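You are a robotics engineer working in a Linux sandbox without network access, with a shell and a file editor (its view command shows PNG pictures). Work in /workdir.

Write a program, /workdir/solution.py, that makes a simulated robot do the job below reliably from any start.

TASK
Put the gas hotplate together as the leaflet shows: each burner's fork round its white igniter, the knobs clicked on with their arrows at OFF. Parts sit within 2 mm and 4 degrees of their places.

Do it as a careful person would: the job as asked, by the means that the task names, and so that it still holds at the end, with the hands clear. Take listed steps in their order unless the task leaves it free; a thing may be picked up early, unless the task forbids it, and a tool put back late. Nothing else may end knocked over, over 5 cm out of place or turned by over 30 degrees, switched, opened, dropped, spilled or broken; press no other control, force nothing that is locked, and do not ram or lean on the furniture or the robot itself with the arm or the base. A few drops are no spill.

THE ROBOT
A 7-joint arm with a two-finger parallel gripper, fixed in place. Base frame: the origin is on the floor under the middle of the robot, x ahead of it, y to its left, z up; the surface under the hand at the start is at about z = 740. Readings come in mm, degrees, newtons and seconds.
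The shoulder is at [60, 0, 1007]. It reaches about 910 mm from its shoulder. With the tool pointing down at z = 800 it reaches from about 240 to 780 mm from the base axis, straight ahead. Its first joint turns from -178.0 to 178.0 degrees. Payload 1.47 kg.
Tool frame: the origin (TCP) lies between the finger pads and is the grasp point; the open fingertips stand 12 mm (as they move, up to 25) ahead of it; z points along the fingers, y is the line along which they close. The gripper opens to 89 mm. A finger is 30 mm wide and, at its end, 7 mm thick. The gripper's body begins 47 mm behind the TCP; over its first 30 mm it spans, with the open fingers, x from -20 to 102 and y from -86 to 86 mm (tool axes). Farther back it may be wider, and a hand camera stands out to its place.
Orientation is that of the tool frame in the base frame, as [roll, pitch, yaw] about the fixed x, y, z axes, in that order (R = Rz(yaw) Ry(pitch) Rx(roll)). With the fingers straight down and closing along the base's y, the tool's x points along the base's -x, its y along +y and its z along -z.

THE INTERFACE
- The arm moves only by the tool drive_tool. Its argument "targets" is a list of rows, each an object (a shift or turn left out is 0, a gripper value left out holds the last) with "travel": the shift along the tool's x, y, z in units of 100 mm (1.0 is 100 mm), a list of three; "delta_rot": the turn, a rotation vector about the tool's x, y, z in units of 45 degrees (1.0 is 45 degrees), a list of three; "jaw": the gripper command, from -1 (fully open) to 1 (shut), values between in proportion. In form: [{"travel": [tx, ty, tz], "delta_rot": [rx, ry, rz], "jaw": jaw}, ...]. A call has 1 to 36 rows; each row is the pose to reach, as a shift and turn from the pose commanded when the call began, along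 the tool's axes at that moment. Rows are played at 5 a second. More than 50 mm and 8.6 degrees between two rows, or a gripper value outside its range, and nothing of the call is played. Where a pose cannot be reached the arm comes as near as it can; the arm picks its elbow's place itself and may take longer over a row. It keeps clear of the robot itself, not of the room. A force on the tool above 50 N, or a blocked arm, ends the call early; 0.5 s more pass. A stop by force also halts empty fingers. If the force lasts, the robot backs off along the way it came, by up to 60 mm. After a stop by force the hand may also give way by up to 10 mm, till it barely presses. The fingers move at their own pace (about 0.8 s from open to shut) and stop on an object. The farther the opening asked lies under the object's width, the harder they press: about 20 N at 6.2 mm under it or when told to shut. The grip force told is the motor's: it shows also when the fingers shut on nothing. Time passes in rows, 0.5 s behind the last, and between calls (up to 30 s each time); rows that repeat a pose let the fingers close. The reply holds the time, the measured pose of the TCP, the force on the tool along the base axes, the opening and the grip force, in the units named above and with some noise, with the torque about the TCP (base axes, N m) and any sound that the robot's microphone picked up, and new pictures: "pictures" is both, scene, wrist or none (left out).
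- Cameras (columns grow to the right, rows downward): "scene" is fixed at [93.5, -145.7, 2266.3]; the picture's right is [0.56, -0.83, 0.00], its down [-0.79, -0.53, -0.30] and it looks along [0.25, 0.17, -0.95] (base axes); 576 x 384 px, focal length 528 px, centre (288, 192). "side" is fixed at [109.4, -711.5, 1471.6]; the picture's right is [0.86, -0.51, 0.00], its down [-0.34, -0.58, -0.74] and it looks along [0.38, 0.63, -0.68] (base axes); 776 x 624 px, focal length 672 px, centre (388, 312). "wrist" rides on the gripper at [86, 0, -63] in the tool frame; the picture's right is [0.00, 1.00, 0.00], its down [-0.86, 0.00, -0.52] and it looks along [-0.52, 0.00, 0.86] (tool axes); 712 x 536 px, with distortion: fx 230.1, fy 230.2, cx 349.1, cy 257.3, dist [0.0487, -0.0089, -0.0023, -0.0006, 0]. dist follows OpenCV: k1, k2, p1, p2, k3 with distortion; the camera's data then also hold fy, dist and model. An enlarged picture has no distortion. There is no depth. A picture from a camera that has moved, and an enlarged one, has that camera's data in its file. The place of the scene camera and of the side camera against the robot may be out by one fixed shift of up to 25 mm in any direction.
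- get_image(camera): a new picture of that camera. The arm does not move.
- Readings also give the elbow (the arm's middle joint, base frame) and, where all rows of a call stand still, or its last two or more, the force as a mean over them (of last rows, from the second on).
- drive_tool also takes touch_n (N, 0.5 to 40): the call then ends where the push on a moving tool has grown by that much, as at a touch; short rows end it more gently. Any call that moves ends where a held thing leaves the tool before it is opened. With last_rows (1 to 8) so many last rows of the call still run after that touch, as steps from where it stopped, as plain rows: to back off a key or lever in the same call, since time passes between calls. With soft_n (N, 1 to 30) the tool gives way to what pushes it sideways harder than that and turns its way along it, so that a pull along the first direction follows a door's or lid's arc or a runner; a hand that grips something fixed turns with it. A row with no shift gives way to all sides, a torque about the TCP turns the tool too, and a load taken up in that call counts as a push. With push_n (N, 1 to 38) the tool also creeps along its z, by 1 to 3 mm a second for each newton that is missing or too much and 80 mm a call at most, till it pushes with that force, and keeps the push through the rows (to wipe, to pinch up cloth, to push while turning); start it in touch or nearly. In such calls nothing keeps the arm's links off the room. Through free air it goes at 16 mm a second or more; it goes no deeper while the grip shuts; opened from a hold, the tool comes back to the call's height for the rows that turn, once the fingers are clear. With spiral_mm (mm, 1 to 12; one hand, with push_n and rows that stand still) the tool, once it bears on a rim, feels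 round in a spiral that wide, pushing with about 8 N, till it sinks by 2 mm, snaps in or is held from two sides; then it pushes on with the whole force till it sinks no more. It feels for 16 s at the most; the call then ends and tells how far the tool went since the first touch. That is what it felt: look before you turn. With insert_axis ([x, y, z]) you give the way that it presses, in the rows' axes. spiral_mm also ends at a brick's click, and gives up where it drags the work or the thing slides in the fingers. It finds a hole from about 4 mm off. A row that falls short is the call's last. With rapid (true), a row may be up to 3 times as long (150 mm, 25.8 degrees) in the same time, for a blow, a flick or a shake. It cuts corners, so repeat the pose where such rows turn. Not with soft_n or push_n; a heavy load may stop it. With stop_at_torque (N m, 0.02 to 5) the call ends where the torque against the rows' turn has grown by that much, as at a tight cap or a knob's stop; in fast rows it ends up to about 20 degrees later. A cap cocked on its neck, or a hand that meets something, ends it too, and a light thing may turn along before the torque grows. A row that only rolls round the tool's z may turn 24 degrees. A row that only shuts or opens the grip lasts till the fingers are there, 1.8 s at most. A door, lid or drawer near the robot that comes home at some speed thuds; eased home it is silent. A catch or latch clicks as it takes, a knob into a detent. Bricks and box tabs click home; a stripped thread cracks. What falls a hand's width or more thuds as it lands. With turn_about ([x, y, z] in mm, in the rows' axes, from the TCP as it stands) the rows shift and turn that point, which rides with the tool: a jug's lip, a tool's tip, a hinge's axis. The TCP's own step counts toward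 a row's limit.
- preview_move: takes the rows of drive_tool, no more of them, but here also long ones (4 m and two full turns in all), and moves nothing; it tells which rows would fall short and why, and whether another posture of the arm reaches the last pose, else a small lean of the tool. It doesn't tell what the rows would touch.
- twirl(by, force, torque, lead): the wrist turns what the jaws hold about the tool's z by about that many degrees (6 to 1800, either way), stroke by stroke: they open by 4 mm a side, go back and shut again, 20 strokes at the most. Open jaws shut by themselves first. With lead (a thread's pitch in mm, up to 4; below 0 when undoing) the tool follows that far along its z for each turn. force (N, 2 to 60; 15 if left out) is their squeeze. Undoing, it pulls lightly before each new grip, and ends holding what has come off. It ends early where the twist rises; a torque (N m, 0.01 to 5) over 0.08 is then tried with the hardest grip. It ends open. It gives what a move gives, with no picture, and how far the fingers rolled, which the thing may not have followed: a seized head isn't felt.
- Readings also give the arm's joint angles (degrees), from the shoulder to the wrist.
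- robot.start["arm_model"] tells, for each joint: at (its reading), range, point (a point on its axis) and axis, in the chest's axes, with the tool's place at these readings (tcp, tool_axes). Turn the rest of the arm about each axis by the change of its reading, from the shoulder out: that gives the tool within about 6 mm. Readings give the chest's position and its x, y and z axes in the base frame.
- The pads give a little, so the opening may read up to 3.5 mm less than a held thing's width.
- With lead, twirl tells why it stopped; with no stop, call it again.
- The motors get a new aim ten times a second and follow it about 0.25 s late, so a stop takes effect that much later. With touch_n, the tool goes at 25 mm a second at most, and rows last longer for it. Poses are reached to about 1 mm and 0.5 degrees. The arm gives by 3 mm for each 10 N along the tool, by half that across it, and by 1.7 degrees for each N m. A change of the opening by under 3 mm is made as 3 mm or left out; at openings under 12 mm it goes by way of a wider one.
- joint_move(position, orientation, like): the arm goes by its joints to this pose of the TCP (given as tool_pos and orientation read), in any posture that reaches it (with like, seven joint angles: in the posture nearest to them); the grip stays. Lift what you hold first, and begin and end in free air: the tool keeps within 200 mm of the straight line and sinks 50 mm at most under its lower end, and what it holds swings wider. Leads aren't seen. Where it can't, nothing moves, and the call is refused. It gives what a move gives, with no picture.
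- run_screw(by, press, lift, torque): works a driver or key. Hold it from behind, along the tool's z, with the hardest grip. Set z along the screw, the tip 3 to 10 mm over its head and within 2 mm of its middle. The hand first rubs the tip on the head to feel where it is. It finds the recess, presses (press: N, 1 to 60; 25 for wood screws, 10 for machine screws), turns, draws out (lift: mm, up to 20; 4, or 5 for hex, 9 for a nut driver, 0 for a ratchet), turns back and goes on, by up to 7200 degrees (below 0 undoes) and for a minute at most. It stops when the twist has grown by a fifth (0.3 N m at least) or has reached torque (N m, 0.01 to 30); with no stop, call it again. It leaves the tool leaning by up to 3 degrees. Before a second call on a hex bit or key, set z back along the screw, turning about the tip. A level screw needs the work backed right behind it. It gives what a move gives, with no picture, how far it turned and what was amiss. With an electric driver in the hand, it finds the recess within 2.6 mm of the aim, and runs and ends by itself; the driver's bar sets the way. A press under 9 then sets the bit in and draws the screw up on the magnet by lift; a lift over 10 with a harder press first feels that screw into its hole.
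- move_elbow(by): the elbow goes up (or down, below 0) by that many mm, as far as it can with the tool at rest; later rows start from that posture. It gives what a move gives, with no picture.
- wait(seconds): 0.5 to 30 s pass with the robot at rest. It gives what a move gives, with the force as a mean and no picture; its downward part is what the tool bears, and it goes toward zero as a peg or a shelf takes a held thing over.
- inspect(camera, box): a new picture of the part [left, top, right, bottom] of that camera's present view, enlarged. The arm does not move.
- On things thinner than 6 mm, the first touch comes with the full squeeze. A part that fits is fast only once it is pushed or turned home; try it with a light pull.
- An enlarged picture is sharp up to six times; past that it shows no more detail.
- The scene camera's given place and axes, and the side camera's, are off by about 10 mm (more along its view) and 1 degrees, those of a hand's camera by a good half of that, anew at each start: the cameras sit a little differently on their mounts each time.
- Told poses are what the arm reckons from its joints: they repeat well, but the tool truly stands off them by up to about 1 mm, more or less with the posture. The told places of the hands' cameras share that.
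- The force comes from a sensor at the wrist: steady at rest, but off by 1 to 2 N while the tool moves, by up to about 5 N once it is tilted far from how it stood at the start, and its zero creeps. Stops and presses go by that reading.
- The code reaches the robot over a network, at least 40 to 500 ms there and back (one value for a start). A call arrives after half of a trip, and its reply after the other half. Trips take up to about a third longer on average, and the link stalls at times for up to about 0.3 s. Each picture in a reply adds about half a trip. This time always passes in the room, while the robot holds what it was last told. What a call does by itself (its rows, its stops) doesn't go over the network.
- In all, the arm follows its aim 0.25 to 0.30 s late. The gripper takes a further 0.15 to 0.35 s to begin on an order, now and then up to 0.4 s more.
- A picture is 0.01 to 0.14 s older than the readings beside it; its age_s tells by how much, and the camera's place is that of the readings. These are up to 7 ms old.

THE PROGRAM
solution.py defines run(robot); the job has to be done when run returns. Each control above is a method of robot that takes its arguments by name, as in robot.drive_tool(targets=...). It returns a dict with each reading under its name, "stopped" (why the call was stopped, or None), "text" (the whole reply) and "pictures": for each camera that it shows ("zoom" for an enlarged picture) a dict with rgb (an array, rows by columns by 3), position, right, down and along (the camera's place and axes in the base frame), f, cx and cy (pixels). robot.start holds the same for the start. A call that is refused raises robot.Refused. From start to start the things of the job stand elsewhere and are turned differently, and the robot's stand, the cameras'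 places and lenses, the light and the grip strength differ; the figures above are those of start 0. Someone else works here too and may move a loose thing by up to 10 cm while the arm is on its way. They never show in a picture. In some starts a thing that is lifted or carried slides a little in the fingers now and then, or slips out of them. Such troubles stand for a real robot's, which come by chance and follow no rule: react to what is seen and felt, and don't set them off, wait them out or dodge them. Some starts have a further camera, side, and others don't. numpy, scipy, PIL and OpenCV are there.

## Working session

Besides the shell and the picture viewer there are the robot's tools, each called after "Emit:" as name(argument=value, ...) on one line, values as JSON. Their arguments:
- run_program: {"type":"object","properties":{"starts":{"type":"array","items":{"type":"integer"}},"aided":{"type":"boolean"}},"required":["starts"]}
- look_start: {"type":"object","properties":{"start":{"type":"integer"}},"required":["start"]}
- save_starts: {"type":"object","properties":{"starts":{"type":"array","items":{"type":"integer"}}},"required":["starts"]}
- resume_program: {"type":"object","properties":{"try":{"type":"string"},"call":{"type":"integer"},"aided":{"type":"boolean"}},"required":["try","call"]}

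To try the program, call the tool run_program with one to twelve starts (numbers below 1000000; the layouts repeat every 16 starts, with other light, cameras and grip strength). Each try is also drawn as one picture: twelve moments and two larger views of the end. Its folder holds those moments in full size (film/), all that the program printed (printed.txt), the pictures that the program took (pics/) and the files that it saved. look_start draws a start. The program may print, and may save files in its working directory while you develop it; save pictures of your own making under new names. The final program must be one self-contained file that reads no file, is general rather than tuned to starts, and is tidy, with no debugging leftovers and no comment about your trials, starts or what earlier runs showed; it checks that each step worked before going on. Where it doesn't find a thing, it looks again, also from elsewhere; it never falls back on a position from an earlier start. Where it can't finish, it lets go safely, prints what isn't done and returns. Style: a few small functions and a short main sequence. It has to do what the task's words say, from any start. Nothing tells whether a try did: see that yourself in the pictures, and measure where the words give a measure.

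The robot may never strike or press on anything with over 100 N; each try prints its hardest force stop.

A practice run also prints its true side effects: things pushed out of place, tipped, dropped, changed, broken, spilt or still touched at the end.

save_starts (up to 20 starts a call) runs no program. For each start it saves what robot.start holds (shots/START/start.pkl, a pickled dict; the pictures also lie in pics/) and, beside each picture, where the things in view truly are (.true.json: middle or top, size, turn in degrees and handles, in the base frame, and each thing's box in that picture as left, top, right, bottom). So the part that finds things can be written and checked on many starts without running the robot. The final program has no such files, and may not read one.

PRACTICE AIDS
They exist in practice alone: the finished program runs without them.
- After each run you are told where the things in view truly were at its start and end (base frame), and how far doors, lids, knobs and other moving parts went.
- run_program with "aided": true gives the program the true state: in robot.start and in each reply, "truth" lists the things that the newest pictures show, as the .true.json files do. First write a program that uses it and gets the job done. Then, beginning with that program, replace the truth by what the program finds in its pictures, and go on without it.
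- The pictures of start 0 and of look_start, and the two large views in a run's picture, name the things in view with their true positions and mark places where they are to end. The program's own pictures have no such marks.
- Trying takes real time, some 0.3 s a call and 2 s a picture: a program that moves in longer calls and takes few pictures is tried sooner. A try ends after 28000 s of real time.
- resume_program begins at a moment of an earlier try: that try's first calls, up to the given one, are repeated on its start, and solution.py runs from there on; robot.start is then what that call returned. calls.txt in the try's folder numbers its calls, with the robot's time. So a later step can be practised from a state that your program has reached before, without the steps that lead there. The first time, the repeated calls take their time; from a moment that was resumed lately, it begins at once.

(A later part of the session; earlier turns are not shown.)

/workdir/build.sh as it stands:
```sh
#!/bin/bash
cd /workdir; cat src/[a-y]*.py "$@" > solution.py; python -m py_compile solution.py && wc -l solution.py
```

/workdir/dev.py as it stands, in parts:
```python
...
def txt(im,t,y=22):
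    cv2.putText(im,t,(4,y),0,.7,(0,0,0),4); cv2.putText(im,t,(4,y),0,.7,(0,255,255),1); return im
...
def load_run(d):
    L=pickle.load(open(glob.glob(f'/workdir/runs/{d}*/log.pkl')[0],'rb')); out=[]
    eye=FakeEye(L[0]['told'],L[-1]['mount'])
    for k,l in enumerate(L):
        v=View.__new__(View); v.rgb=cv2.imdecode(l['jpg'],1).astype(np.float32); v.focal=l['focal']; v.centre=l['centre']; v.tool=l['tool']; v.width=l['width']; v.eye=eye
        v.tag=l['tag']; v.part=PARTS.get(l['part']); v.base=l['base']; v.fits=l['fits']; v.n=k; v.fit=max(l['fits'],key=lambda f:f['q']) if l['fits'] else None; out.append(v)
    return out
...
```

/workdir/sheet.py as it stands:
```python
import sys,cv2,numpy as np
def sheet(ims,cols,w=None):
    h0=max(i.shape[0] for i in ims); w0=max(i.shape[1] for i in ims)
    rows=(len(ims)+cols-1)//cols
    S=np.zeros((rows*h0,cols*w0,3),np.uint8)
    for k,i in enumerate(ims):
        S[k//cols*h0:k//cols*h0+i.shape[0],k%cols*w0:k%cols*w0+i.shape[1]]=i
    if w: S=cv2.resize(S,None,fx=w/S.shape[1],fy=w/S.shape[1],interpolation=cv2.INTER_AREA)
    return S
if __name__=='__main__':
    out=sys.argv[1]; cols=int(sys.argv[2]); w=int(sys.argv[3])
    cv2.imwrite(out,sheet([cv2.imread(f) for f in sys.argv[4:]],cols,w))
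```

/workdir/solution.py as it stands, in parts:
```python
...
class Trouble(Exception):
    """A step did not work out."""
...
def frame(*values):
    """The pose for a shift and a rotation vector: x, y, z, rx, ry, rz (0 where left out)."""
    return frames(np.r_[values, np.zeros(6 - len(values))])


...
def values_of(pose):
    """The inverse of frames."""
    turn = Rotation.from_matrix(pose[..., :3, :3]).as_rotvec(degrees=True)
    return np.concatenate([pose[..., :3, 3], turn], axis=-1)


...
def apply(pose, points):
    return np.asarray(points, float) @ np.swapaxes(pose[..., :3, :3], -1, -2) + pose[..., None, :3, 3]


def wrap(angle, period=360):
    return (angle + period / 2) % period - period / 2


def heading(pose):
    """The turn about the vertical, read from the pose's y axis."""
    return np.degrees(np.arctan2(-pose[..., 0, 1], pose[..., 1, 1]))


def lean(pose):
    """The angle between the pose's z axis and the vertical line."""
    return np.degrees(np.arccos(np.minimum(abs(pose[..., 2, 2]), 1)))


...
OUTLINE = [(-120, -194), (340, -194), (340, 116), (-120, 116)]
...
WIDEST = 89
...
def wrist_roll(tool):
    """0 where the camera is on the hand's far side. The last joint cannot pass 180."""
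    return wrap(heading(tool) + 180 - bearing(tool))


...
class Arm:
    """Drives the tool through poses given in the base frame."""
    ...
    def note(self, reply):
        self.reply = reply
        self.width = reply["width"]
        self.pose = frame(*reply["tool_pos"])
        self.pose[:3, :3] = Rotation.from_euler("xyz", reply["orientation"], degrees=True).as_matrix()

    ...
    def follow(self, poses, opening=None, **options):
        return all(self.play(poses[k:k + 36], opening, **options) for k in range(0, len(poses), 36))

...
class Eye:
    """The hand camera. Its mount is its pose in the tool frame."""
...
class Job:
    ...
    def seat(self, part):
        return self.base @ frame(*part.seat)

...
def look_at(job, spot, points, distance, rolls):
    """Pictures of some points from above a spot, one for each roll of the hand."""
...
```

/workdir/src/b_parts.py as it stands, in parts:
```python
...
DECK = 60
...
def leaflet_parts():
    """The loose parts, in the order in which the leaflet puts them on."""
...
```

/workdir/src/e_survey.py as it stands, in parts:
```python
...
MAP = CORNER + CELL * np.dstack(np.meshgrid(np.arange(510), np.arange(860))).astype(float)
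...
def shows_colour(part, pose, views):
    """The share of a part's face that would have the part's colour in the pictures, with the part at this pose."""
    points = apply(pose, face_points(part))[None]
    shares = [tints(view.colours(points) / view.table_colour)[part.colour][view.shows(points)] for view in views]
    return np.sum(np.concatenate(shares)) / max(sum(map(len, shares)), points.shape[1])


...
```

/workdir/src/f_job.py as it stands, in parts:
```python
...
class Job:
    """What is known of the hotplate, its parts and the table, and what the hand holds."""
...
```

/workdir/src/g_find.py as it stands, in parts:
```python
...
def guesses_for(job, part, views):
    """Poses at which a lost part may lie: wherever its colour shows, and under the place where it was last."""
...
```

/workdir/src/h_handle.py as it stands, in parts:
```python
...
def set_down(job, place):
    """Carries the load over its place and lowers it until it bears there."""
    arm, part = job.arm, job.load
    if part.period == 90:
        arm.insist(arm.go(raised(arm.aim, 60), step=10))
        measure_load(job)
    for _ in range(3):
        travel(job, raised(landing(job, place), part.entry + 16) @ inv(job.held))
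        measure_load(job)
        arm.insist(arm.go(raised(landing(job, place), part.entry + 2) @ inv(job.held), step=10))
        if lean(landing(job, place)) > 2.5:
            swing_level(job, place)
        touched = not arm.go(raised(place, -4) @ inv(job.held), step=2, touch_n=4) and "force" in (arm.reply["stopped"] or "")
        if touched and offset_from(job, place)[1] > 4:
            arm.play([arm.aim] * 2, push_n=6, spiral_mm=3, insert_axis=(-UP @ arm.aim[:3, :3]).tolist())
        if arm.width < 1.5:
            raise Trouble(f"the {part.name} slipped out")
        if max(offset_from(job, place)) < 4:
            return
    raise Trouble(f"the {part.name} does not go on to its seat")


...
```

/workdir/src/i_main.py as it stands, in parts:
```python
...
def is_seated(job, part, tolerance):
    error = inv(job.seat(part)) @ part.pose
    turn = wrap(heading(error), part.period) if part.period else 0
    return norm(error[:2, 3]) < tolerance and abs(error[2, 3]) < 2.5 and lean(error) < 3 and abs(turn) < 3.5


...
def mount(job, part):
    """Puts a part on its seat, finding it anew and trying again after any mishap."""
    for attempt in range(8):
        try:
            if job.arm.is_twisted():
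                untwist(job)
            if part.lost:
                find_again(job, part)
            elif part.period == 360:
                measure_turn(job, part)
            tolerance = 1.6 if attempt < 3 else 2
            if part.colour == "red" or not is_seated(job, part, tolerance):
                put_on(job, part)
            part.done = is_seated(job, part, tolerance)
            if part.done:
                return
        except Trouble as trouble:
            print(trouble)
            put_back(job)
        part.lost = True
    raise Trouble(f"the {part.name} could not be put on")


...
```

```bash
cd /workdir && sed -i 's/and "force" in (arm.reply\["stopped"\] or "")/and "asked" in (arm.reply["stopped"] or "")/' src/h_handle.py && cat > dbg/log.py <<'E'


import pickle, traceback
np.set_printoptions(precision=1,suppress=True,linewidth=200)
_G=globals(); _L=[]; _T=[]; _J=[None]; _ctx=['']
def _say(*a): _T.append(' '.join(str(x) for x in a))
def _wrap(name,after=None,tag=True):
    if name not in _G: return
    f=_G[name]
    def g(*a,**k):
        old=_ctx[0]
        if tag: _ctx[0]=name
        try: r=f(*a,**k)
        except Trouble as t:
            if not hasattr(t,'said'): t.said=1; _say('!!',name,t)
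            raise
        finally: _ctx[0]=old
        if after: after(r,*a,**k)
        return r
    _G[name]=g
_look=Eye.look
class _Spy:
    def __init__(s,r): s.r=r; s.last={}
    def __getattr__(s,k): return getattr(s.r,k)
    def inspect(s,**k):
        s.last=s.r.inspect(**k); return s.last
def _true(pose,name):
    t=[t for t in _L[-1]['truth'] or [] if t['name']==name]
    if not t: return None,None
    h={'drip':7,'large burner body':15.6,'small burner body':14.5,'crown':10.5,'flame ring':8.5,'disc':7,'cap':7,'grate':33.8,'knob':13.6}
    c=apply(pose,[(0,-6.05*('body' in name),[v for k,v in h.items() if k in name][0])])[0]
    return min(t,key=lambda t:norm(c-t['centre'])),c
def _truth(pose,name):
    t,c=_true(pose,name); tilt=np.degrees(np.arccos(np.clip(pose[2,2],-1,1)))
    if not t: return 'tilt %.0f'%tilt
    return 'ERR %s tilt %.0f/%s'%(c-t['centre'],tilt,t.get('tilt'))+(' yaw %.1f'%wrap(heading(pose)-t['yaw'],90) if any(k in name for k in('body','knob','grate')) else '')
def look(self,points=None):
    v=_look(self,points); v.n=len(_L); j=_J[0]
    _L.append(dict(tag=_ctx[0],jpg=cv2.imencode('.png',v.rgb.astype(np.uint8))[1],focal=v.focal,centre=v.centre,tool=v.tool,width=v.width,told=self.told_mount,mount=self.mount,fits=[],truth=self.robot.last.get('truth'),time=self.robot.last.get('time'),
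       base=j.base if j else None,part=_J[1] if len(_J)>1 else None,table_colour=v.table_colour,parts=[(p.pose,p.done,p.lost) for p in j.parts] if j else None,index=_J[2] if j else None,held=j.held if j else None))
    return v
Eye.look=look
_fit=fit
def fit(shape,views,pose,spread,pivot=np.eye(4)):
    r=_fit(shape,views,pose,spread,pivot); _L[views[-1].n]['fits'].append(dict(prior=pose,pose=r[0],q=r[1],spread=spread,pivot=pivot,n=len(shape))); return r
def _best(pose):
    f=min(_L[-1]['fits'],key=lambda f:norm(f['pose']-pose)); _L[-1]['chosen']=f
    return '#%d q%.2f s%g d%s'%(len(_L)-1,f['q'],max(f['spread'][:5]),values_of(inv(f['prior']@f['pivot'])@f['pose']@f['pivot']))+' '+_truth(pose,_L[-1]['part'])
_play=Arm.play
def play(self,poses,opening=None,**o):
    ok=_play(self,poses,opening,**o); r=self.reply
    extra={k:v for k,v in r.items() if k not in('stopped','text','time','tool_pos','orientation','ft_force','torque','width','gripper_force','joint angles','elbow','chest position','chest axes','pictures','truth')}
    extra={k:v for k,v in extra.items() if not k.startswith(('joints allow','mean','stopped in','stops so'))}
    st=(r['stopped'] or '').replace('stopped in row','@').replace(': the force on the tool changed by as much as was asked',' TOUCH').split('; the commanded')[0]
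    _say('   .',_ctx[0],len(poses),{k:v for k,v in o.items() if k!='insert_axis'} or '',opening,'ok' if ok else 'NO',r['tool_pos'],'e',self.pose[:3,3]-poses[-1][:3,3],'F',r['ft_force'],'w',r['width'],'G',r['gripper_force'],'J',np.round(r['joint angles']).astype(int),st,extra or '','t',r['time'])
    return ok
Arm.play=play
_wrap('best_fit',lambda r,p,*a,**k:_say('  fit',_ctx[0],_best(r),r[:3,3]),False)
_wrap('plan',lambda r,j,p,s,*a,**k:_ctx[0]=='put_on' and _say('  plan tilt %.0f roll %.0f -> %.0f cost %.0f'%(lean(r[0]),wrist_roll(s@r[0]),wrist_roll(r[1]@r[0]),r[2])),False)
_wrap('handy_place',lambda r,j,p:_say('  handy',r[:2,3]-p.pose[:2,3],'%.0f'%wrap(heading(r)-heading(p.pose))))
_wrap('set_down',lambda r,j,p,*a:_say('  down',values_of(inv(p)@j.arm.pose@j.held)))
_wrap('put_on',lambda r,j,p:_say('  seated',is_seated(j,p,1.6),values_of(inv(j.seat(p))@p.pose)))
_wrap('untwist',lambda r,j:_say('  untwist',np.round(j.arm.reply['joint angles']),j.arm.reply['stopped']))
_wrap('find_nearby',lambda r,j,p:_say('  REFOUND #%d'%(len(_L)-1),p.pose[:3,3],_truth(p.pose,p.name)))
_wrap('measure_hotplate',lambda r,j,*a:_say('base',values_of(j.base),values_of(inv(j.eye.told_mount)@j.eye.mount)))
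_wrap('find_parts',lambda r,j,*a:_say('found',[None if p.pose is None else p.pose[:2,3].round().astype(int).tolist() for p in j.parts]))
for _n in('travel','pick_up','let_go','press_home','look_over_table','make_handy','measure','measure_turn','measure_load','swing_level','put_back','find_again','turn_over'): _wrap(_n)
_mount=mount
def mount(j,p):
    _J[:]=[j,p.name,j.parts.index(p)]; _say('==',p.name); return _mount(j,p)
_run=run
def run(robot):
    try: _run(_Spy(robot))
    except Exception: print(traceback.format_exc()); _say(traceback.format_exc())
    pickle.dump(_L,open('log.pkl','wb')); open('log.txt','w').write('\n'.join(_T)+'\n')
E
cat > dbg/drop.py <<'E'

# lets each part go once on its way, mostly over or next to the hotplate
class _Skip(Exception): pass
_rng=np.random.default_rng(); _dropped=set()
_travel=travel
def travel(job,goal,opening=None):
    arm=job.arm; part=job.load
    if part is None or part in _dropped or _ctx[0]!='set_down': return _travel(job,goal,opening)
    _dropped.add(part); got=[]
    arm.follow=lambda rows,*a,**k:got.extend(rows) or True
    _travel(job,goal,opening); del arm.follow
    at=apply(inv(job.base),(np.array(got)@job.held)[:,:3,3])[:,:2]
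    rim=np.minimum(at-OUTLINE[0],OUTLINE[2]-at).min(axis=1)
    first=int(np.argmax(rim>-part.radii[1]-15)); k=int(_rng.integers(first,len(got)-2))
    if k>30: arm.follow(got[:k-20]); got=got[k-20:]; k=20
    rows=got[:k+3]; steps=values_of(inv(arm.aim)@np.array(rows)); jaw=float(1-2*max(part.width+6,14)/WIDEST)
    T=[{"travel":(s[:3]/100).tolist(),"delta_rot":(s[3:]/45).tolist(),**({'jaw':jaw} if i>=k else {})} for i,s in enumerate(steps)]
    arm.note(arm.robot.drive_tool(targets=T)); arm.aim=arm.pose; arm.width=0
    _say('  DROP at',(got[k]@job.held)[:3,3],'rim %.0f'%rim[min(k,len(rim)-1)])
    raise Trouble('dropped on purpose')
_again=find_again
def find_again(job,part):
    try: _again(job,part)
    finally:
        t=_true(part.pose,part.name)[0] if part.pose is not None else None
        _say('  TRUE',t and (t['centre'],t['tilt']))
        if t and t['tilt']>45 and 'turn_over' not in _G:
            c=np.array(t['centre']); _ctx[0]='flipped'
            look_at(job,c,c+(part.radii[1]+20)*np.array([(x,y,z) for x in(-1,1) for y in(-1,1) for z in(-.3,.3)]),125,[-65,0,65])
            part.pose=frame(*c); raise _Skip()
_mount2=mount
def mount(j,p):
    try: _mount2(j,p)
    except (_Skip,Trouble) as e: _say('  SKIPPED',p.name,repr(e)); j.load=None
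E
sed -i 's/for attempt in range(8)/for attempt in range(ATTEMPTS)/; s/^# -* the job$/&\n\nATTEMPTS = 8\n/' src/i_main.py; head -8 src/i_main.py; echo 'ATTEMPTS=4' >> dbg/drop.py
./build.sh dbg/log.py dbg/drop.py; python -c "import solution"; python -m pyflakes solution.py 2>&1 | head
```

```text
# ---------------------------------------------------------------- the job

ATTEMPTS = 8


def is_seated(job, part, tolerance):
    error = inv(job.seat(part)) @ part.pose
    turn = wrap(heading(error), part.period) if part.period else 0
1173 solution.py
python3.13: No module named pyflakes
```

```bash
cd /workdir && python - <<'E'
s=open('dev.py').read()
s=s.replace("v.tag=l['tag'];","v.table_colour=l.get('table_colour',np.array([70.,95,130])); v.log=l; v.tag=l['tag'];")
s=s.replace("v.fit=max(l['fits'],key=lambda f:f['q']) if l['fits'] else None","v.fit=l.get('chosen') or (max(l['fits'],key=lambda f:f['q']) if l['fits'] else None)")
s+='''
def fake_job(v):
    j=Job.__new__(Job); j.parts=leaflet_parts(); j.base=v.base; j.floor=v.base[2,3]-DECK; j.leaflet=np.zeros(MAP.shape[:2]); j.table=np.ones(MAP.shape[:2],np.uint8); j.load=None; j.eye=v.eye
    for p,(pose,done,lost) in zip(j.parts,v.log.get('parts') or []): p.pose,p.done,p.lost=pose,done,lost
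    return j
def true_of(v,name,near):
    t=[t for t in v.log['truth'] or [] if t['name']==name]
    return min(t,key=lambda t:norm(near[:2]-t['centre'][:2])) if t else None
'''
open('dev.py','w').write(s)
E
cat > t13.py <<'E'
from dev import *
import time
for run,n,at in (('015_start29',30,(503.5,146.8,806)),('015_start22',35,(514,121,880)),('015_start29',78,(365,50,855))):
    V=load_run(run); views=V[n-2:n+1]; j=fake_job(V[n]); part=[p for p in j.parts if p.name==V[n].part.name][0]; part.pose=frame(*at)
    t=time.time(); G=guesses_for(j,part,views); t1=time.time()
    fits=[fit(part.shape,views,g,(11,11,9,12,12,10*bool(part.period)),frame(0,0,part.face/2)) for g in G]
    sc=[(q,shows_colour(part,p,views)) for p,q in fits]; o=np.argsort([-q*min(c,.7) for q,c in sc])
    print(run,part.name,len(G),'%.1f %.1f s'%(t1-t,time.time()-t1),true_of(V[n],part.name,np.array(at)))
    for k in o[:5]: print('  ',k,np.array(sc[k]),fits[k][0][:3,3],'%.0f'%lean(fits[k][0]))
E
python t13.py
```

```text
015_start29 large burner body 25 1.5 17.2 s {'name': 'large burner body', 'centre': [497.0, 147.0, 826.0], 'size': [100.0, 112.0, 32.0], 'yaw': -82.0, 'tilt': 14, 'foot_top_z': [796.0, 857.0]}
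   7 [0.81 0.93] [500.42 146.37 811.83] 14
   10 [0.81 0.93] [500.43 146.37 811.85] 14
   18 [0.81 0.93] [500.43 146.39 811.86] 14
   11 [0.81 0.93] [500.44 146.37 811.85] 14
   16 [0.8  0.93] [500.44 146.38 811.84] 14
015_start22 large flame ring 27 1.3 15.6 s {'name': 'large flame ring', 'centre': [665.0, 157.0, 748.0], 'size': [96.0, 96.0, 17.0], 'yaw': -97.0, 'tilt': 180, 'foot_top_z': [740.0, 757.0]}
   1 [0.48 0.96] [664.5  156.23 740.87] 4
   0 [0.47 0.96] [664.51 156.23 740.79] 4
   2 [0.34 0.4 ] [474.39 110.06 826.8 ] 16
   12 [0.3  0.45] [485.31 120.05 834.9 ] 31
   24 [0.32 0.41] [498.57 122.21 810.59] 9
015_start29 red gas knob 27 1.3 10.2 s {'name': 'red gas knob', 'centre': [369.0, -5.0, 814.0], 'size': [33.0, 34.0, 27.0], 'yaw': -111.0, 'tilt': 0, 'foot_top_z': [800.0, 827.0]}
   2 [0.53 0.8 ] [370.14  -5.17 801.65] 3
   12 [0.53 0.8 ] [370.27  -5.09 801.89] 3
   1 [0.46 0.71] [368.45  -5.76 798.79] 26
   17 [0.44 0.77] [368.48  -6.78 796.72] 12
   7 [0.44 0.71] [367.41  -3.6  803.36] 38
```

Emit:
run_program(starts=[22,23,24,26], aided=true)

```text
start 22: the program ran to its end; ended at 2187 s after 799 calls; force stops 0; side effects: none; picture: runs/016_start22/film.png
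truly, at the start (base frame, mm): hotplate base middle [425.0, 22.0, 789.0], turned -88.0 degrees; large drip ring middle [360.0, 376.0, 747.0], turned -91.0 degrees; large burner body middle [724.0, 208.0, 756.0], turned 118.0 degrees; large flame ring middle [669.0, 71.0, 748.0], turned -91.0 degrees; black ring cap middle [725.0, -76.0, 747.0], turned -125.0 degrees; inner flame crown middle [535.0, 560.0, 750.0], turned 15.0 degrees; inner burner disc middle [384.0, 575.0, 747.0], turned 157.0 degrees; large grate middle [634.0, 406.0, 774.0], turned -175.0 degrees; small drip ring middle [328.0, -322.0, 747.0], turned -102.0 degrees; small burner body middle [677.0, -252.0, 755.0], turned -111.0 degrees; small flame ring middle [458.0, -306.0, 748.0], turned -13.0 degrees; small burner disc middle [823.0, -329.0, 747.0], turned -126.0 degrees; small grate middle [614.0, -469.0, 774.0], turned -1.0 degrees; red gas knob middle [364.0, -458.0, 754.0], turned -37.0 degrees; red gas knob middle [385.0, -525.0, 754.0], turned -46.0 degrees; red gas knob middle [451.0, -439.0, 754.0], turned -115.0 degrees
truly, at the end (base frame, mm): hotplate base middle [425.0, 22.0, 789.0], turned -88.0 degrees; large drip ring middle [448.0, 133.0, 807.0], turned -118.0 degrees; large burner body middle [444.0, 133.0, 822.0], turned -89.0 degrees; large flame ring middle [670.0, 110.0, 748.0], turned -86.0 degrees; black ring cap middle [530.0, 57.0, 818.0], turned -107.0 degrees; inner flame crown middle [450.0, 134.0, 836.0], turned -71.0 degrees; inner burner disc middle [451.0, 134.0, 847.0], turned 100.0 degrees; large grate middle [450.0, 133.0, 836.0], turned -178.0 degrees; small drip ring middle [456.0, -102.0, 807.0], turned -70.0 degrees; small burner body middle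 [591.0, -302.0, 755.0], turned 136.0 degrees; small flame ring middle [456.0, -102.0, 815.0], turned 30.0 degrees; small burner disc middle [455.0, -103.0, 826.0], turned -118.0 degrees; small grate middle [456.0, -102.0, 834.0], turned 2.0 degrees; red gas knob middle [305.0, -106.0, 817.0], turned -88.0 degrees; red gas knob middle [300.0, 79.0, 817.0], turned -88.0 degrees; red gas knob middle [297.0, 179.0, 817.0], turned -88.0 degrees
dropped on purpose
dropped on purpose
the fingers did not close on the large burner body
dropped on purpose
dropped on purpose
the small burner body is not to be seen
the small burner body is not to be seen
the small burner body is not to be seen
dropped on purpose
dropped on purpose
dropped on purpose
dropped on purpose
the arm did not get to its goal: stopped in row 5: the held thing left the tool; the commanded pose is now the measured one
dropped on purpose
the black ring cap is not where it should be
the arm did not get to its goal: out of reach
the black ring cap is not where it should be
dropped on purpose
the small burner disc is not where it should be
the small burner disc is not where it should be
dropped on purpose
the large grate is not where it should be
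the large grate is not where it should be
dropped on purpose
dropped on purpose
dropped on purpose
dropped on purpose

start 23: the program ran to its end; ended at 2163 s after 738 calls; force stops 1, the hardest at 50 N; side effects: none; picture: runs/016_start23/film.png
truly, at the start (base frame, mm): hotplate base middle [445.0, 70.0, 789.0], turned -90.0 degrees; large drip ring middle [387.0, 418.0, 747.0], turned -88.0 degrees; large burner body middle [719.0, 216.0, 756.0], turned -72.0 degrees; large flame ring middle [715.0, 71.0, 748.0], turned -176.0 degrees; black ring cap middle [745.0, -53.0, 747.0], turned -86.0 degrees; inner flame crown middle [323.0, 631.0, 750.0], turned 63.0 degrees; inner burner disc middle [437.0, 578.0, 747.0], turned -140.0 degrees; large grate middle [679.0, 541.0, 774.0], turned 68.0 degrees; small drip ring middle [360.0, -275.0, 747.0], turned -1.0 degrees; small burner body middle [712.0, -168.0, 755.0], turned 96.0 degrees; small flame ring middle [856.0, -231.0, 748.0], turned -48.0 degrees; small burner disc middle [720.0, -312.0, 747.0], turned 151.0 degrees; small grate middle [562.0, -332.0, 774.0], turned -84.0 degrees; red gas knob middle [436.0, -524.0, 754.0], turned 40.0 degrees; red gas knob middle [351.0, -467.0, 754.0], turned 25.0 degrees; red gas knob middle [498.0, -508.0, 754.0], turned -31.0 degrees
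truly, at the end (base frame, mm): hotplate base middle [445.0, 70.0, 789.0], turned -90.0 degrees; large drip ring middle [474.0, 180.0, 807.0], turned -133.0 degrees; large burner body middle [466.0, 181.0, 822.0], turned -89.0 degrees; large flame ring middle [472.0, 181.0, 834.0], turned -129.0 degrees; black ring cap middle [519.0, 165.0, 838.0], turned -83.0 degrees; inner flame crown middle [472.0, 181.0, 836.0], turned -52.0 degrees; inner burner disc middle [471.0, 181.0, 847.0], turned -178.0 degrees; large grate middle [474.0, 180.0, 834.0], turned 0.0 degrees; small drip ring middle [473.0, -54.0, 807.0], turned 34.0 degrees; small burner body middle [468.0, -55.0, 821.0], turned -91.0 degrees; small flame ring middle [474.0, -55.0, 834.0], turned 9.0 degrees; small burner disc middle [583.0, -196.0, 747.0], turned 153.0 degrees; small grate middle [504.0, -99.0, 829.0], turned -116.0 degrees; red gas knob middle [322.0, 230.0, 817.0], turned -90.0 degrees; red gas knob middle [322.0, 130.0, 817.0], turned -90.0 degrees; red gas knob middle [346.0, -69.0, 813.0], turned -29.0 degrees
dropped on purpose
dropped on purpose
dropped on purpose
dropped on purpose
dropped on purpose
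dropped on purpose
dropped on purpose
dropped on purpose
dropped on purpose
the arm did not get to its goal: out of reach
the arm did not get to its goal: stopped in row 10: the force on the tool passed its limit at 50 N (the readings are from after the stop); the commanded pose is now the measured one
the arm did not get to its goal: out of reach
dropped on purpose
dropped on purpose
the large grate does not go on to its seat
the fingers met something on their way to the large grate
dropped on purpose
the small grate is not to be seen
the small grate is not to be seen
the small grate is not to be seen
dropped on purpose
the arm did not get to its goal: out of reach
dropped on purpose
the red gas knob is not to be seen
the red gas knob is not to be seen
the red gas knob is not to be seen
the red gas knob is not to be seen

start 24: the program ran to its end; ended at 2296 s after 865 calls; force stops 0; side effects: none; picture: runs/016_start24/film.png
truly, at the start (base frame, mm): hotplate base middle [421.0, 23.0, 789.0], turned -92.0 degrees; large drip ring middle [400.0, 424.0, 747.0], turned 22.0 degrees; large burner body middle [735.0, 213.0, 756.0], turned -81.0 degrees; large flame ring middle [678.0, 77.0, 748.0], turned -96.0 degrees; black ring cap middle [748.0, -57.0, 747.0], turned -95.0 degrees; inner flame crown middle [375.0, 588.0, 750.0], turned 161.0 degrees; inner burner disc middle [298.0, 590.0, 747.0], turned 171.0 degrees; large grate middle [657.0, 398.0, 774.0], turned 96.0 degrees; small drip ring middle [375.0, -317.0, 747.0], turned -1.0 degrees; small burner body middle [677.0, -210.0, 755.0], turned -113.0 degrees; small flame ring middle [829.0, -216.0, 748.0], turned 140.0 degrees; small burner disc middle [725.0, -314.0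, 747.0], turned -113.0 degrees; small grate middle [582.0, -483.0, 774.0], turned -90.0 degrees; red gas knob middle [349.0, -471.0, 754.0], turned 179.0 degrees; red gas knob middle [460.0, -527.0, 754.0], turned -159.0 degrees; red gas knob middle [499.0, -352.0, 754.0], turned 18.0 degrees
truly, at the end (base frame, mm): hotplate base middle [421.0, 22.0, 789.0], turned -92.0 degrees; large drip ring middle [431.0, 372.0, 747.0], turned -21.0 degrees; large burner body middle [446.0, 132.0, 822.0], turned -91.0 degrees; large flame ring middle [452.0, 133.0, 834.0], turned -67.0 degrees; black ring cap middle [545.0, 92.0, 807.0], turned -84.0 degrees; inner flame crown middle [452.0, 132.0, 836.0], turned 105.0 degrees; inner burner disc middle [401.0, 275.0, 750.0], turned 41.0 degrees; large grate middle [452.0, 132.0, 834.0], turned 88.0 degrees; small drip ring middle [445.0, -103.0, 807.0], turned 18.0 degrees; small burner body middle [521.0, -125.0, 815.0], turned -110.0 degrees; small flame ring middle [445.0, -103.0, 815.0], turned 119.0 degrees; small burner disc middle [627.0, -211.0, 747.0], turned 176.0 degrees; small grate middle [407.0, -74.0, 834.0], turned -114.0 degrees; red gas knob middle [306.0, -156.0, 814.0], turned -102.0 degrees; red gas knob middle [306.0, -63.0, 817.0], turned 20.0 degrees; red gas knob middle [302.0, 185.0, 817.0], turned -92.0 degrees
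dropped on purpose
the large drip ring is not where it should be
the fingers did not close on the large drip ring
the fingers did not close on the large drip ring
dropped on purpose
dropped on purpose
the fingers did not close on the small burner body
dropped on purpose
dropped on purpose
dropped on purpose
the arm did not get to its goal: stopped in row 4: the held thing left the tool; the commanded pose is now the measured one
dropped on purpose
the arm did not get to its goal: stopped in row 5: the held thing left the tool; the commanded pose is now the measured one
dropped on purpose
the arm did not get to its goal: out of reach
the arm did not get to its goal: out of reach
the arm did not get to its goal: out of reach
dropped on purpose
the black ring cap is not to be seen
the black ring cap is not to be seen
the black ring cap is not to be seen
dropped on purpose
dropped on purpose
dropped on purpose
the arm did not get to its goal: stopped in row 5: the held thing left the tool; the commanded pose is now the measured one
the small grate does not go on to its seat
the small grate does not go on to its seat
dropped on purpose
dropped on purpose
the red gas knob is not to be seen
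the red gas knob is not to be seen
the red gas knob is not to be seen
the red gas knob is not to be seen

start 26: the program ran to its end; ended at 2025 s after 695 calls; force stops 0; side effects: none; picture: runs/016_start26/film.png
truly, at the start (base frame, mm): hotplate base middle [446.0, 70.0, 789.0], turned -90.0 degrees; large drip ring middle [362.0, 451.0, 747.0], turned 104.0 degrees; large burner body middle [721.0, 264.0, 756.0], turned -51.0 degrees; large flame ring middle [711.0, 101.0, 748.0], turned -86.0 degrees; black ring cap middle [698.0, -45.0, 747.0], turned -80.0 degrees; inner flame crown middle [415.0, 654.0, 750.0], turned -40.0 degrees; inner burner disc middle [523.0, 340.0, 747.0], turned 57.0 degrees; large grate middle [698.0, 489.0, 774.0], turned 18.0 degrees; small drip ring middle [352.0, -270.0, 747.0], turned -89.0 degrees; small burner body middle [684.0, -166.0, 755.0], turned -34.0 degrees; small flame ring middle [755.0, -268.0, 748.0], turned 80.0 degrees; small burner disc middle [796.0, -414.0, 747.0], turned -62.0 degrees; small grate middle [561.0, -343.0, 774.0], turned 126.0 degrees; red gas knob middle [311.0, -458.0, 754.0], turned -2.0 degrees; red gas knob middle [285.0, -402.0, 754.0], turned 132.0 degrees; red gas knob middle [405.0, -509.0, 754.0], turned -133.0 degrees
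truly, at the end (base frame, mm): hotplate base middle [445.0, 70.0, 789.0], turned -90.0 degrees; large drip ring middle [473.0, 181.0, 807.0], turned 60.0 degrees; large burner body middle [739.0, 218.0, 756.0], turned -92.0 degrees; large flame ring middle [647.0, 105.0, 748.0], turned -45.0 degrees; black ring cap middle [471.0, 183.0, 813.0], turned -42.0 degrees; inner flame crown middle [473.0, 180.0, 817.0], turned -122.0 degrees; inner burner disc middle [518.0, 370.0, 747.0], turned -41.0 degrees; large grate middle [473.0, 180.0, 834.0], turned 0.0 degrees; small drip ring middle [473.0, -55.0, 807.0], turned -60.0 degrees; small burner body middle [467.0, -55.0, 821.0], turned -90.0 degrees; small flame ring middle [473.0, -54.0, 834.0], turned 85.0 degrees; small burner disc middle [473.0, -54.0, 843.0], turned -1.0 degrees; small grate middle [472.0, -55.0, 834.0], turned -180.0 degrees; red gas knob middle [322.0, -55.0, 817.0], turned -90.0 degrees; red gas knob middle [322.0, 130.0, 817.0], turned -90.0 degrees; red gas knob middle [322.0, 230.0, 817.0], turned -90.0 degrees
dropped on purpose
dropped on purpose
dropped on purpose
dropped on purpose
the small burner body is not to be seen
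the small burner body is not to be seen
the small burner body is not to be seen
dropped on purpose
dropped on purpose
the large flame ring is not to be seen
the large flame ring is not to be seen
the large flame ring is not to be seen
dropped on purpose
dropped on purpose
dropped on purpose
the arm did not get to its goal: out of reach
the arm did not get to its goal: out of reach
dropped on purpose
the small burner disc is not where it should be
the arm did not get to its goal: out of reach
the arm did not get to its goal: out of reach
dropped on purpose
dropped on purpose
dropped on purpose
dropped on purpose
dropped on purpose
```

```bash
cd /workdir; cat > rec.sh <<'E'
#!/bin/bash
for d in runs/$1*; do echo "--- $d"; grep -E "^==|DROP|REFOUND|TRUE|!!|SKIP|seated" $d/log.txt | grep -v "on purpose" | sed -E -e 's/ +/ /g' -e 's/REFOUND (#[0-9]+) \[[^]]*\]/F\1/' -e 's/DROP at \[[^]]*\]/D/' -e 's/TRUE \(\[([0-9-]+)\.0, ([0-9-]+)\.0, ([0-9]+)\.0\], ([0-9]+)\)/T(\1,\2,\3 \4)/' -e 's/ seated True.*/ OK/' -e 's/ seated False/ BAD/' -e 's/the arm did not get to its goal: //' -e 's/; the commanded.*//' -e 's/SKIPPED.*/SKIP/' -e 's/the (large|small|inner|black|red) [a-z]+( (ring|body|crown|disc|cap|knob))? //' -e 's/stopped in row/@/' | tr -d '\n' | sed 's/==/\n/g' | cut -c1-${2:-330}; done
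E
chmod +x rec.sh; ./rec.sh 016 260
```

```text
--- runs/016_start22

 large drip ring D rim 116 F#17 ERR [-0.5 0.2 0.3] tilt 3/2 T(449,138,811 2) OK
 small drip ring D rim -23 F#27 ERR [-1. -0.3 -0.6] tilt 29/29 T(379,-263,779 29) OK
 large burner body!! pick_up the fingers did not close on body F#38 ERR [-0.4 -0.7 1.2] tilt 0/0 yaw -0.1 T(632,235,756 0) D rim 73 F#45 ERR [ 0.3 -0.2 0.8] tilt 0/0 yaw 0.5 T(486,160,822 0) OK
 small burner body D rim 16!! best_fit is not where it should be!! find_again is not to be seen TRUE None!! find_again is not to be seen TRUE None!! find_again is not to be seen TRUE None SKIP
 inner flame crown D rim 116 F#78 ERR [ 0.6 -0.9 0.8] tilt 31/31 T(452,151,842 31) OK
 large flame ring D rim 7 F#88 ERR [-0.1 -0.7 1.5] tilt 0/180 T(670,110,748 180) SKIP
 small flame ring D rim -9 F#98 tilt 1 TRUE None OK
 inner burner disc D rim 116 F#108 ERR [-0.1 -0.1 0.4] tilt 1/0 T(406,427,747 0)!! travel @ 5: the held thing left the tool F#115 ERR [ 0.8 -0.4 0.9] tilt 1/0 T(406,427,747 0) OK
 black ring cap D rim 33!! best_fit is not where it should be!! best_fit is not where it should be T(529,72,818 9) F#142 ERR [152.1 446.2 -76.4] tilt 63/9 T(529,72,818 9)!! travel out of reach!! best_fit is not where it should be!! best_fit is not where it sho
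 small burner disc D rim -42!! best_fit is not where it should be F#177 ERR [ 0.1 -0.7 0.5] tilt 1/0 T(588,-239,747 0) BAD [ 6.2 6.3 -5.4 9.1 -5.9 139.7]!! best_fit is not where it should be!! best_fit is not where it should be T(455,-103,826 0)!! best_fit is 
 large grate D rim 76 F#222 ERR [-0.2 -0.4 0.9] tilt 20/20 yaw 2.5 T(477,190,816 20)!! best_fit is not where it should be F#232 ERR [0. 0. 0.4] tilt 19/19 yaw 2.8 T(496,192,816 19)!! best_fit is not where it should be F#242 ERR [-0.2 -0.2 0.5] tilt 19/19 yaw 2
 small grate D rim 105 F#254 ERR [-0.1 -0.6 0.5] tilt 0/0 yaw -0.1 T(456,-102,834 0)
 red gas knob D rim 43 F#262 ERR [ 0.4 -0.7 0.9] tilt 0/0 yaw -0.5 T(296,179,818 0) OK
 red gas knob D rim 64 F#273 ERR [ 0. -0.5 0.6] tilt 5/5 yaw -1.3 T(333,-95,815 5) OK
 red gas knob D rim 43 F#284 ERR [-0.6 -0.2 0.8] tilt 1/0 yaw -0.6 T(306,-106,818 0) OK
--- runs/016_start23

 large drip ring D rim 74 F#17 ERR [-0.4 0.6 -0.9] tilt 4/4 T(458,279,811 4) OK
 small drip ring D rim 62 F#27 ERR [0.5 0.2 0.1] tilt 4/4 T(456,-140,811 4) OK
 large burner body D rim 116 F#38 ERR [ 0. 0.1 -0. ] tilt 27/27 yaw -1.8 T(486,183,832 27) OK
 small burner body D rim 29 F#49 ERR [-0.3 -0.1 0.1] tilt 0/0 yaw 0.0 T(557,-93,815 0) OK
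 inner flame crown D rim -5 F#59 ERR [ 0.2 0.2 -0.5] tilt 0/0 T(436,292,811 0) OK
 large flame ring D rim 94 F#69 ERR [-0.5 0.1 0.3] tilt 31/31 T(511,172,834 31) OK
 small flame ring D rim 44 F#79 ERR [ 0.4 -0. 0.1] tilt 15/15 T(522,-79,821 15) OK
 inner burner disc D rim 116 F#89 ERR [ 0.1 -0.2 -0. ] tilt 1/0 T(472,181,847 0)
 black ring cap D rim 77!! best_fit is not where it should be F#107 ERR [156.1 498.5 -88.3] tilt 68/45 T(515,155,838 45)!! travel out of reach!! best_fit is not where it should be!! travel @ 10: the force on the tool passed its limit at 50 N (the readings are 
 small burner disc D rim -24!! best_fit is not where it should be F#150 ERR [194.8 783. -5.6] tilt 63/74 T(580,-171,768 74) SKIP
 large grate D rim 103 F#161 ERR [-0.2 -0.1 -0.1] tilt 2/2 yaw 0.1 T(470,164,837 2)!! set_down does not go on to its seat F#172 ERR [ 0.1 0.4 -0.2] tilt 2/2 yaw 0.3 T(471,164,837 2)!! pick_up the fingers met something on their way to the large grate F#179 ERR 
 small grate D rim 55!! best_fit is not where it should be!! find_again is not to be seen TRUE None!! find_again is not to be seen TRUE None!! find_again is not to be seen TRUE None SKIP
 red gas knob D rim 21!! best_fit is not where it should be!! travel out of reach T(436,-524,754 0) F#226 ERR [ 0.2 -0.1 -0.6] tilt 0/0 yaw -0.3 T(436,-524,754 0) OK
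 red gas knob D rim 44 F#239 ERR [-0.1 -0.3 0.2] tilt 6/6 yaw -0.2 T(321,104,815 6) OK
 red gas knob!! find_again is not to be seen TRUE None!! find_again is not to be seen TRUE None!! find_again is not to be seen TRUE None!! find_again is not to be seen TRUE None SKIP
--- runs/016_start24

 large drip ring D rim 94 F#17 ERR [-0.1 -0.7 1.3] tilt 1/0 T(437,375,747 0)!! best_fit is not where it should be F#25 ERR [ 0.1 -0.5 2. ] tilt 1/0 T(429,367,747 0)!! pick_up the fingers did not close on ring F#32 ERR [-0.2 -1.4 2.2] tilt 1/0 T(429,368,747 0)!
 small drip ring D rim 105 F#40 ERR [-1.2 -0.4 1.3] tilt 0/0 T(445,-104,807 0)
 large burner body D rim 92 F#48 ERR [-1.2 -0.9 1.4] tilt 0/0 yaw -0.2 T(493,137,822 0) OK
 small burner body!! pick_up the fingers did not close on body F#59 ERR [-1.8 -1.3 2.2] tilt 0/0 yaw -0.3 T(746,-205,755 0) D rim 45 F#66 ERR [-123.2 15.5 12.4] tilt 61/47 yaw 43.0 T(523,-128,824 47) SKIP
 inner flame crown D rim 116 F#76 ERR [-0.8 -0.7 0.1] tilt 1/0 T(453,131,836 0)
 large flame ring D rim 25 F#83 ERR [-1. -1.1 1.2] tilt 5/6 T(558,115,810 6)!! travel @ 4: the held thing left the tool F#90 ERR [-0.6 -0.9 1.5] tilt 5/6 T(555,112,810 6) OK
 small flame ring D rim 90 F#100 ERR [-1.7 -0. 1.5] tilt 1/0 T(484,-112,816 0) BAD [-2.5 7. -8.7 7.7 0.3 99.9] F#109 ERR [-1.1 -0.2 0.3] tilt 1/0 T(445,-103,815 0)!! travel @ 5: the held thing left the tool F#116 ERR [-0.7 0.1 0.8] tilt 0/0 T(445,-113,815 0) B
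 inner burner disc D rim -30!! best_fit is not where it should be F#137 ERR [343.9 214.1 17. ] tilt 81/24 T(401,274,750 24)!! travel out of reach F#143 ERR [344.5 190.1 27. ] tilt 81/24 T(401,274,750 24)!! travel out of reach F#149 ERR [350.5 180.3 2.1] tilt 7
 black ring cap D rim 94!! best_fit is not where it should be!! find_again is not to be seen TRUE None!! find_again is not to be seen TRUE None!! find_again is not to be seen TRUE None SKIP
 small burner disc D rim -7!! best_fit is not where it should be!! best_fit is not where it should be T(627,-211,747 180) SKIP
 large grate D rim -16 F#200 ERR [-0.7 -1. 0.8] tilt 24/24 yaw 0.1 T(499,208,821 24) OK
 small grate D rim 80 F#212 ERR [-0.7 -0.6 1.1] tilt 2/2 yaw -0.4 T(449,-128,837 2)!! set_down @ 5: the held thing left the tool F#219 ERR [-1.5 0.1 1. ] tilt 2/2 yaw -0.0 T(451,-128,837 2)!! set_down does not go on to its seat F#230 ERR [-0.9 -0.4 1. ] tilt 2
 red gas knob D rim 101!! best_fit is not where it should be F#254 ERR [-1.3 0.3 1.3] tilt 0/0 yaw -0.1 T(499,-352,754 0) BAD [ 2. -0.3 -0.1 -0.1 0. -0.1] F#263 ERR [-0.4 -1.1 1. ] tilt 0/0 yaw 0.0 T(303,186,817 0) BAD [ 2.6 -0.8 -0. 0.4 0.1 -0.1] F#272 ERR [-
 red gas knob D rim 46 F#283 ERR [0.7 4. 9.4] tilt 55/90 yaw -1.4 T(306,-63,817 90) SKIP
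 red gas knob!! find_again is not to be seen TRUE None!! find_again is not to be seen TRUE None!! find_again is not to be seen TRUE None!! find_again is not to be seen TRUE None SKIP
--- runs/016_start26

 large drip ring D rim 3 F#17 ERR [ 0.3 -0.1 -0.7] tilt 5/6 T(425,293,808 6) OK
 small drip ring D rim 21 F#27 ERR [ 0.2 -0.2 0.1] tilt 5/5 T(442,-134,812 5) OK
 large burner body D rim -21 F#38 ERR [-0.3 0.4 -3.8] tilt 2/180 yaw 0.5 T(739,218,756 180) SKIP
 small burner body D rim 105!! best_fit is not where it should be!! find_again is not to be seen TRUE None!! find_again is not to be seen TRUE None!! find_again is not to be seen TRUE None SKIP
 inner flame crown D rim 41 F#71 ERR [0.4 0.8 1. ] tilt 45/44 T(467,258,820 44) BAD [ 0.1 1.8 -17.6 2.5 -0.3 -0. ] F#80 ERR [ 0.1 0.3 -0.3] tilt 0/0 T(473,180,817 0) BAD [ -0.1 1.8 -17. 3.4 -0.1 -0. ] F#89 ERR [ 0. 0. -0.8] tilt 0/0 T(472,180,817 0) BAD [ -0.6
 large flame ring D rim -3!! best_fit is not where it should be!! find_again is not to be seen TRUE None!! find_again is not to be seen TRUE None!! find_again is not to be seen TRUE None SKIP
 small flame ring D rim 56 F#121 ERR [ 0.4 0.6 -0.3] tilt 7/7 T(556,-101,812 7) OK
 inner burner disc D rim -20 F#131 ERR [-0.2 0.7 -3.7] tilt 1/180 T(518,370,747 180) SKIP
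 black ring cap D rim -57 F#141 ERR [0.2 0.2 0.6] tilt 9/9 T(643,19,752 9) BAD [-13.9 8.1 5.5 -24.5 9.9 128.1]!! best_fit is not where it should be F#161 ERR [336.4 299.2 -62.6] tilt 67/0 T(471,183,813 0)!! travel out of reach F#167 ERR [343.3 300. -74. ] tilt
 small burner disc D rim 105!! best_fit is not where it should be!! best_fit is not where it should be T(473,-54,843 0) F#191 ERR [ 305.8 639.4 -101. ] tilt 65/0 T(473,-54,843 0)!! travel out of reach F#197 ERR [298.8 610.2 -57.8] tilt 67/0 T(473,-54,843 0)!! 
 large grate D rim 103 F#205 ERR [0.5 0.3 0.3] tilt 0/0 yaw 0.4 T(453,180,834 0) OK
 small grate D rim 105 F#217 ERR [0.3 0.2 0.2] tilt 0/0 yaw 0.3 T(472,-55,834 0)
 red gas knob D rim 34 F#225 ERR [ 0.2 -0.3 0.2] tilt 0/0 yaw 0.1 T(368,-122,814 0) OK
 red gas knob D rim 37 F#236 ERR [-0.1 0.2 0.4] tilt 1/0 yaw -0.5 T(318,47,814 0) OK
 red gas knob D rim 42 F#247 ERR [ 0.7 -0.3 1.2] tilt 7/6 yaw 1.0 T(323,-78,815 6) OK
```

```bash
cd /workdir && cat > t14.py <<'E'
from dev import *
ims=[]
for run in ('016_start22','016_start23','016_start24','016_start26'):
    V=load_run(run)
    for v in V:
        if v.tag=='flipped' and V[v.n-1].tag!='flipped':
            for w in (V[v.n],V[v.n+1]):
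                ims.append(txt(np.ascontiguousarray((255*(w.rgb[...,::-1]/255)**.7).astype(np.uint8)),'%s %d %s'%(run[-2:],w.n,w.part.name)))
cv2.imwrite('v/a.png',sheet(ims,4,2000)); print(len(ims))
E
python t14.py
```

```text
14
```

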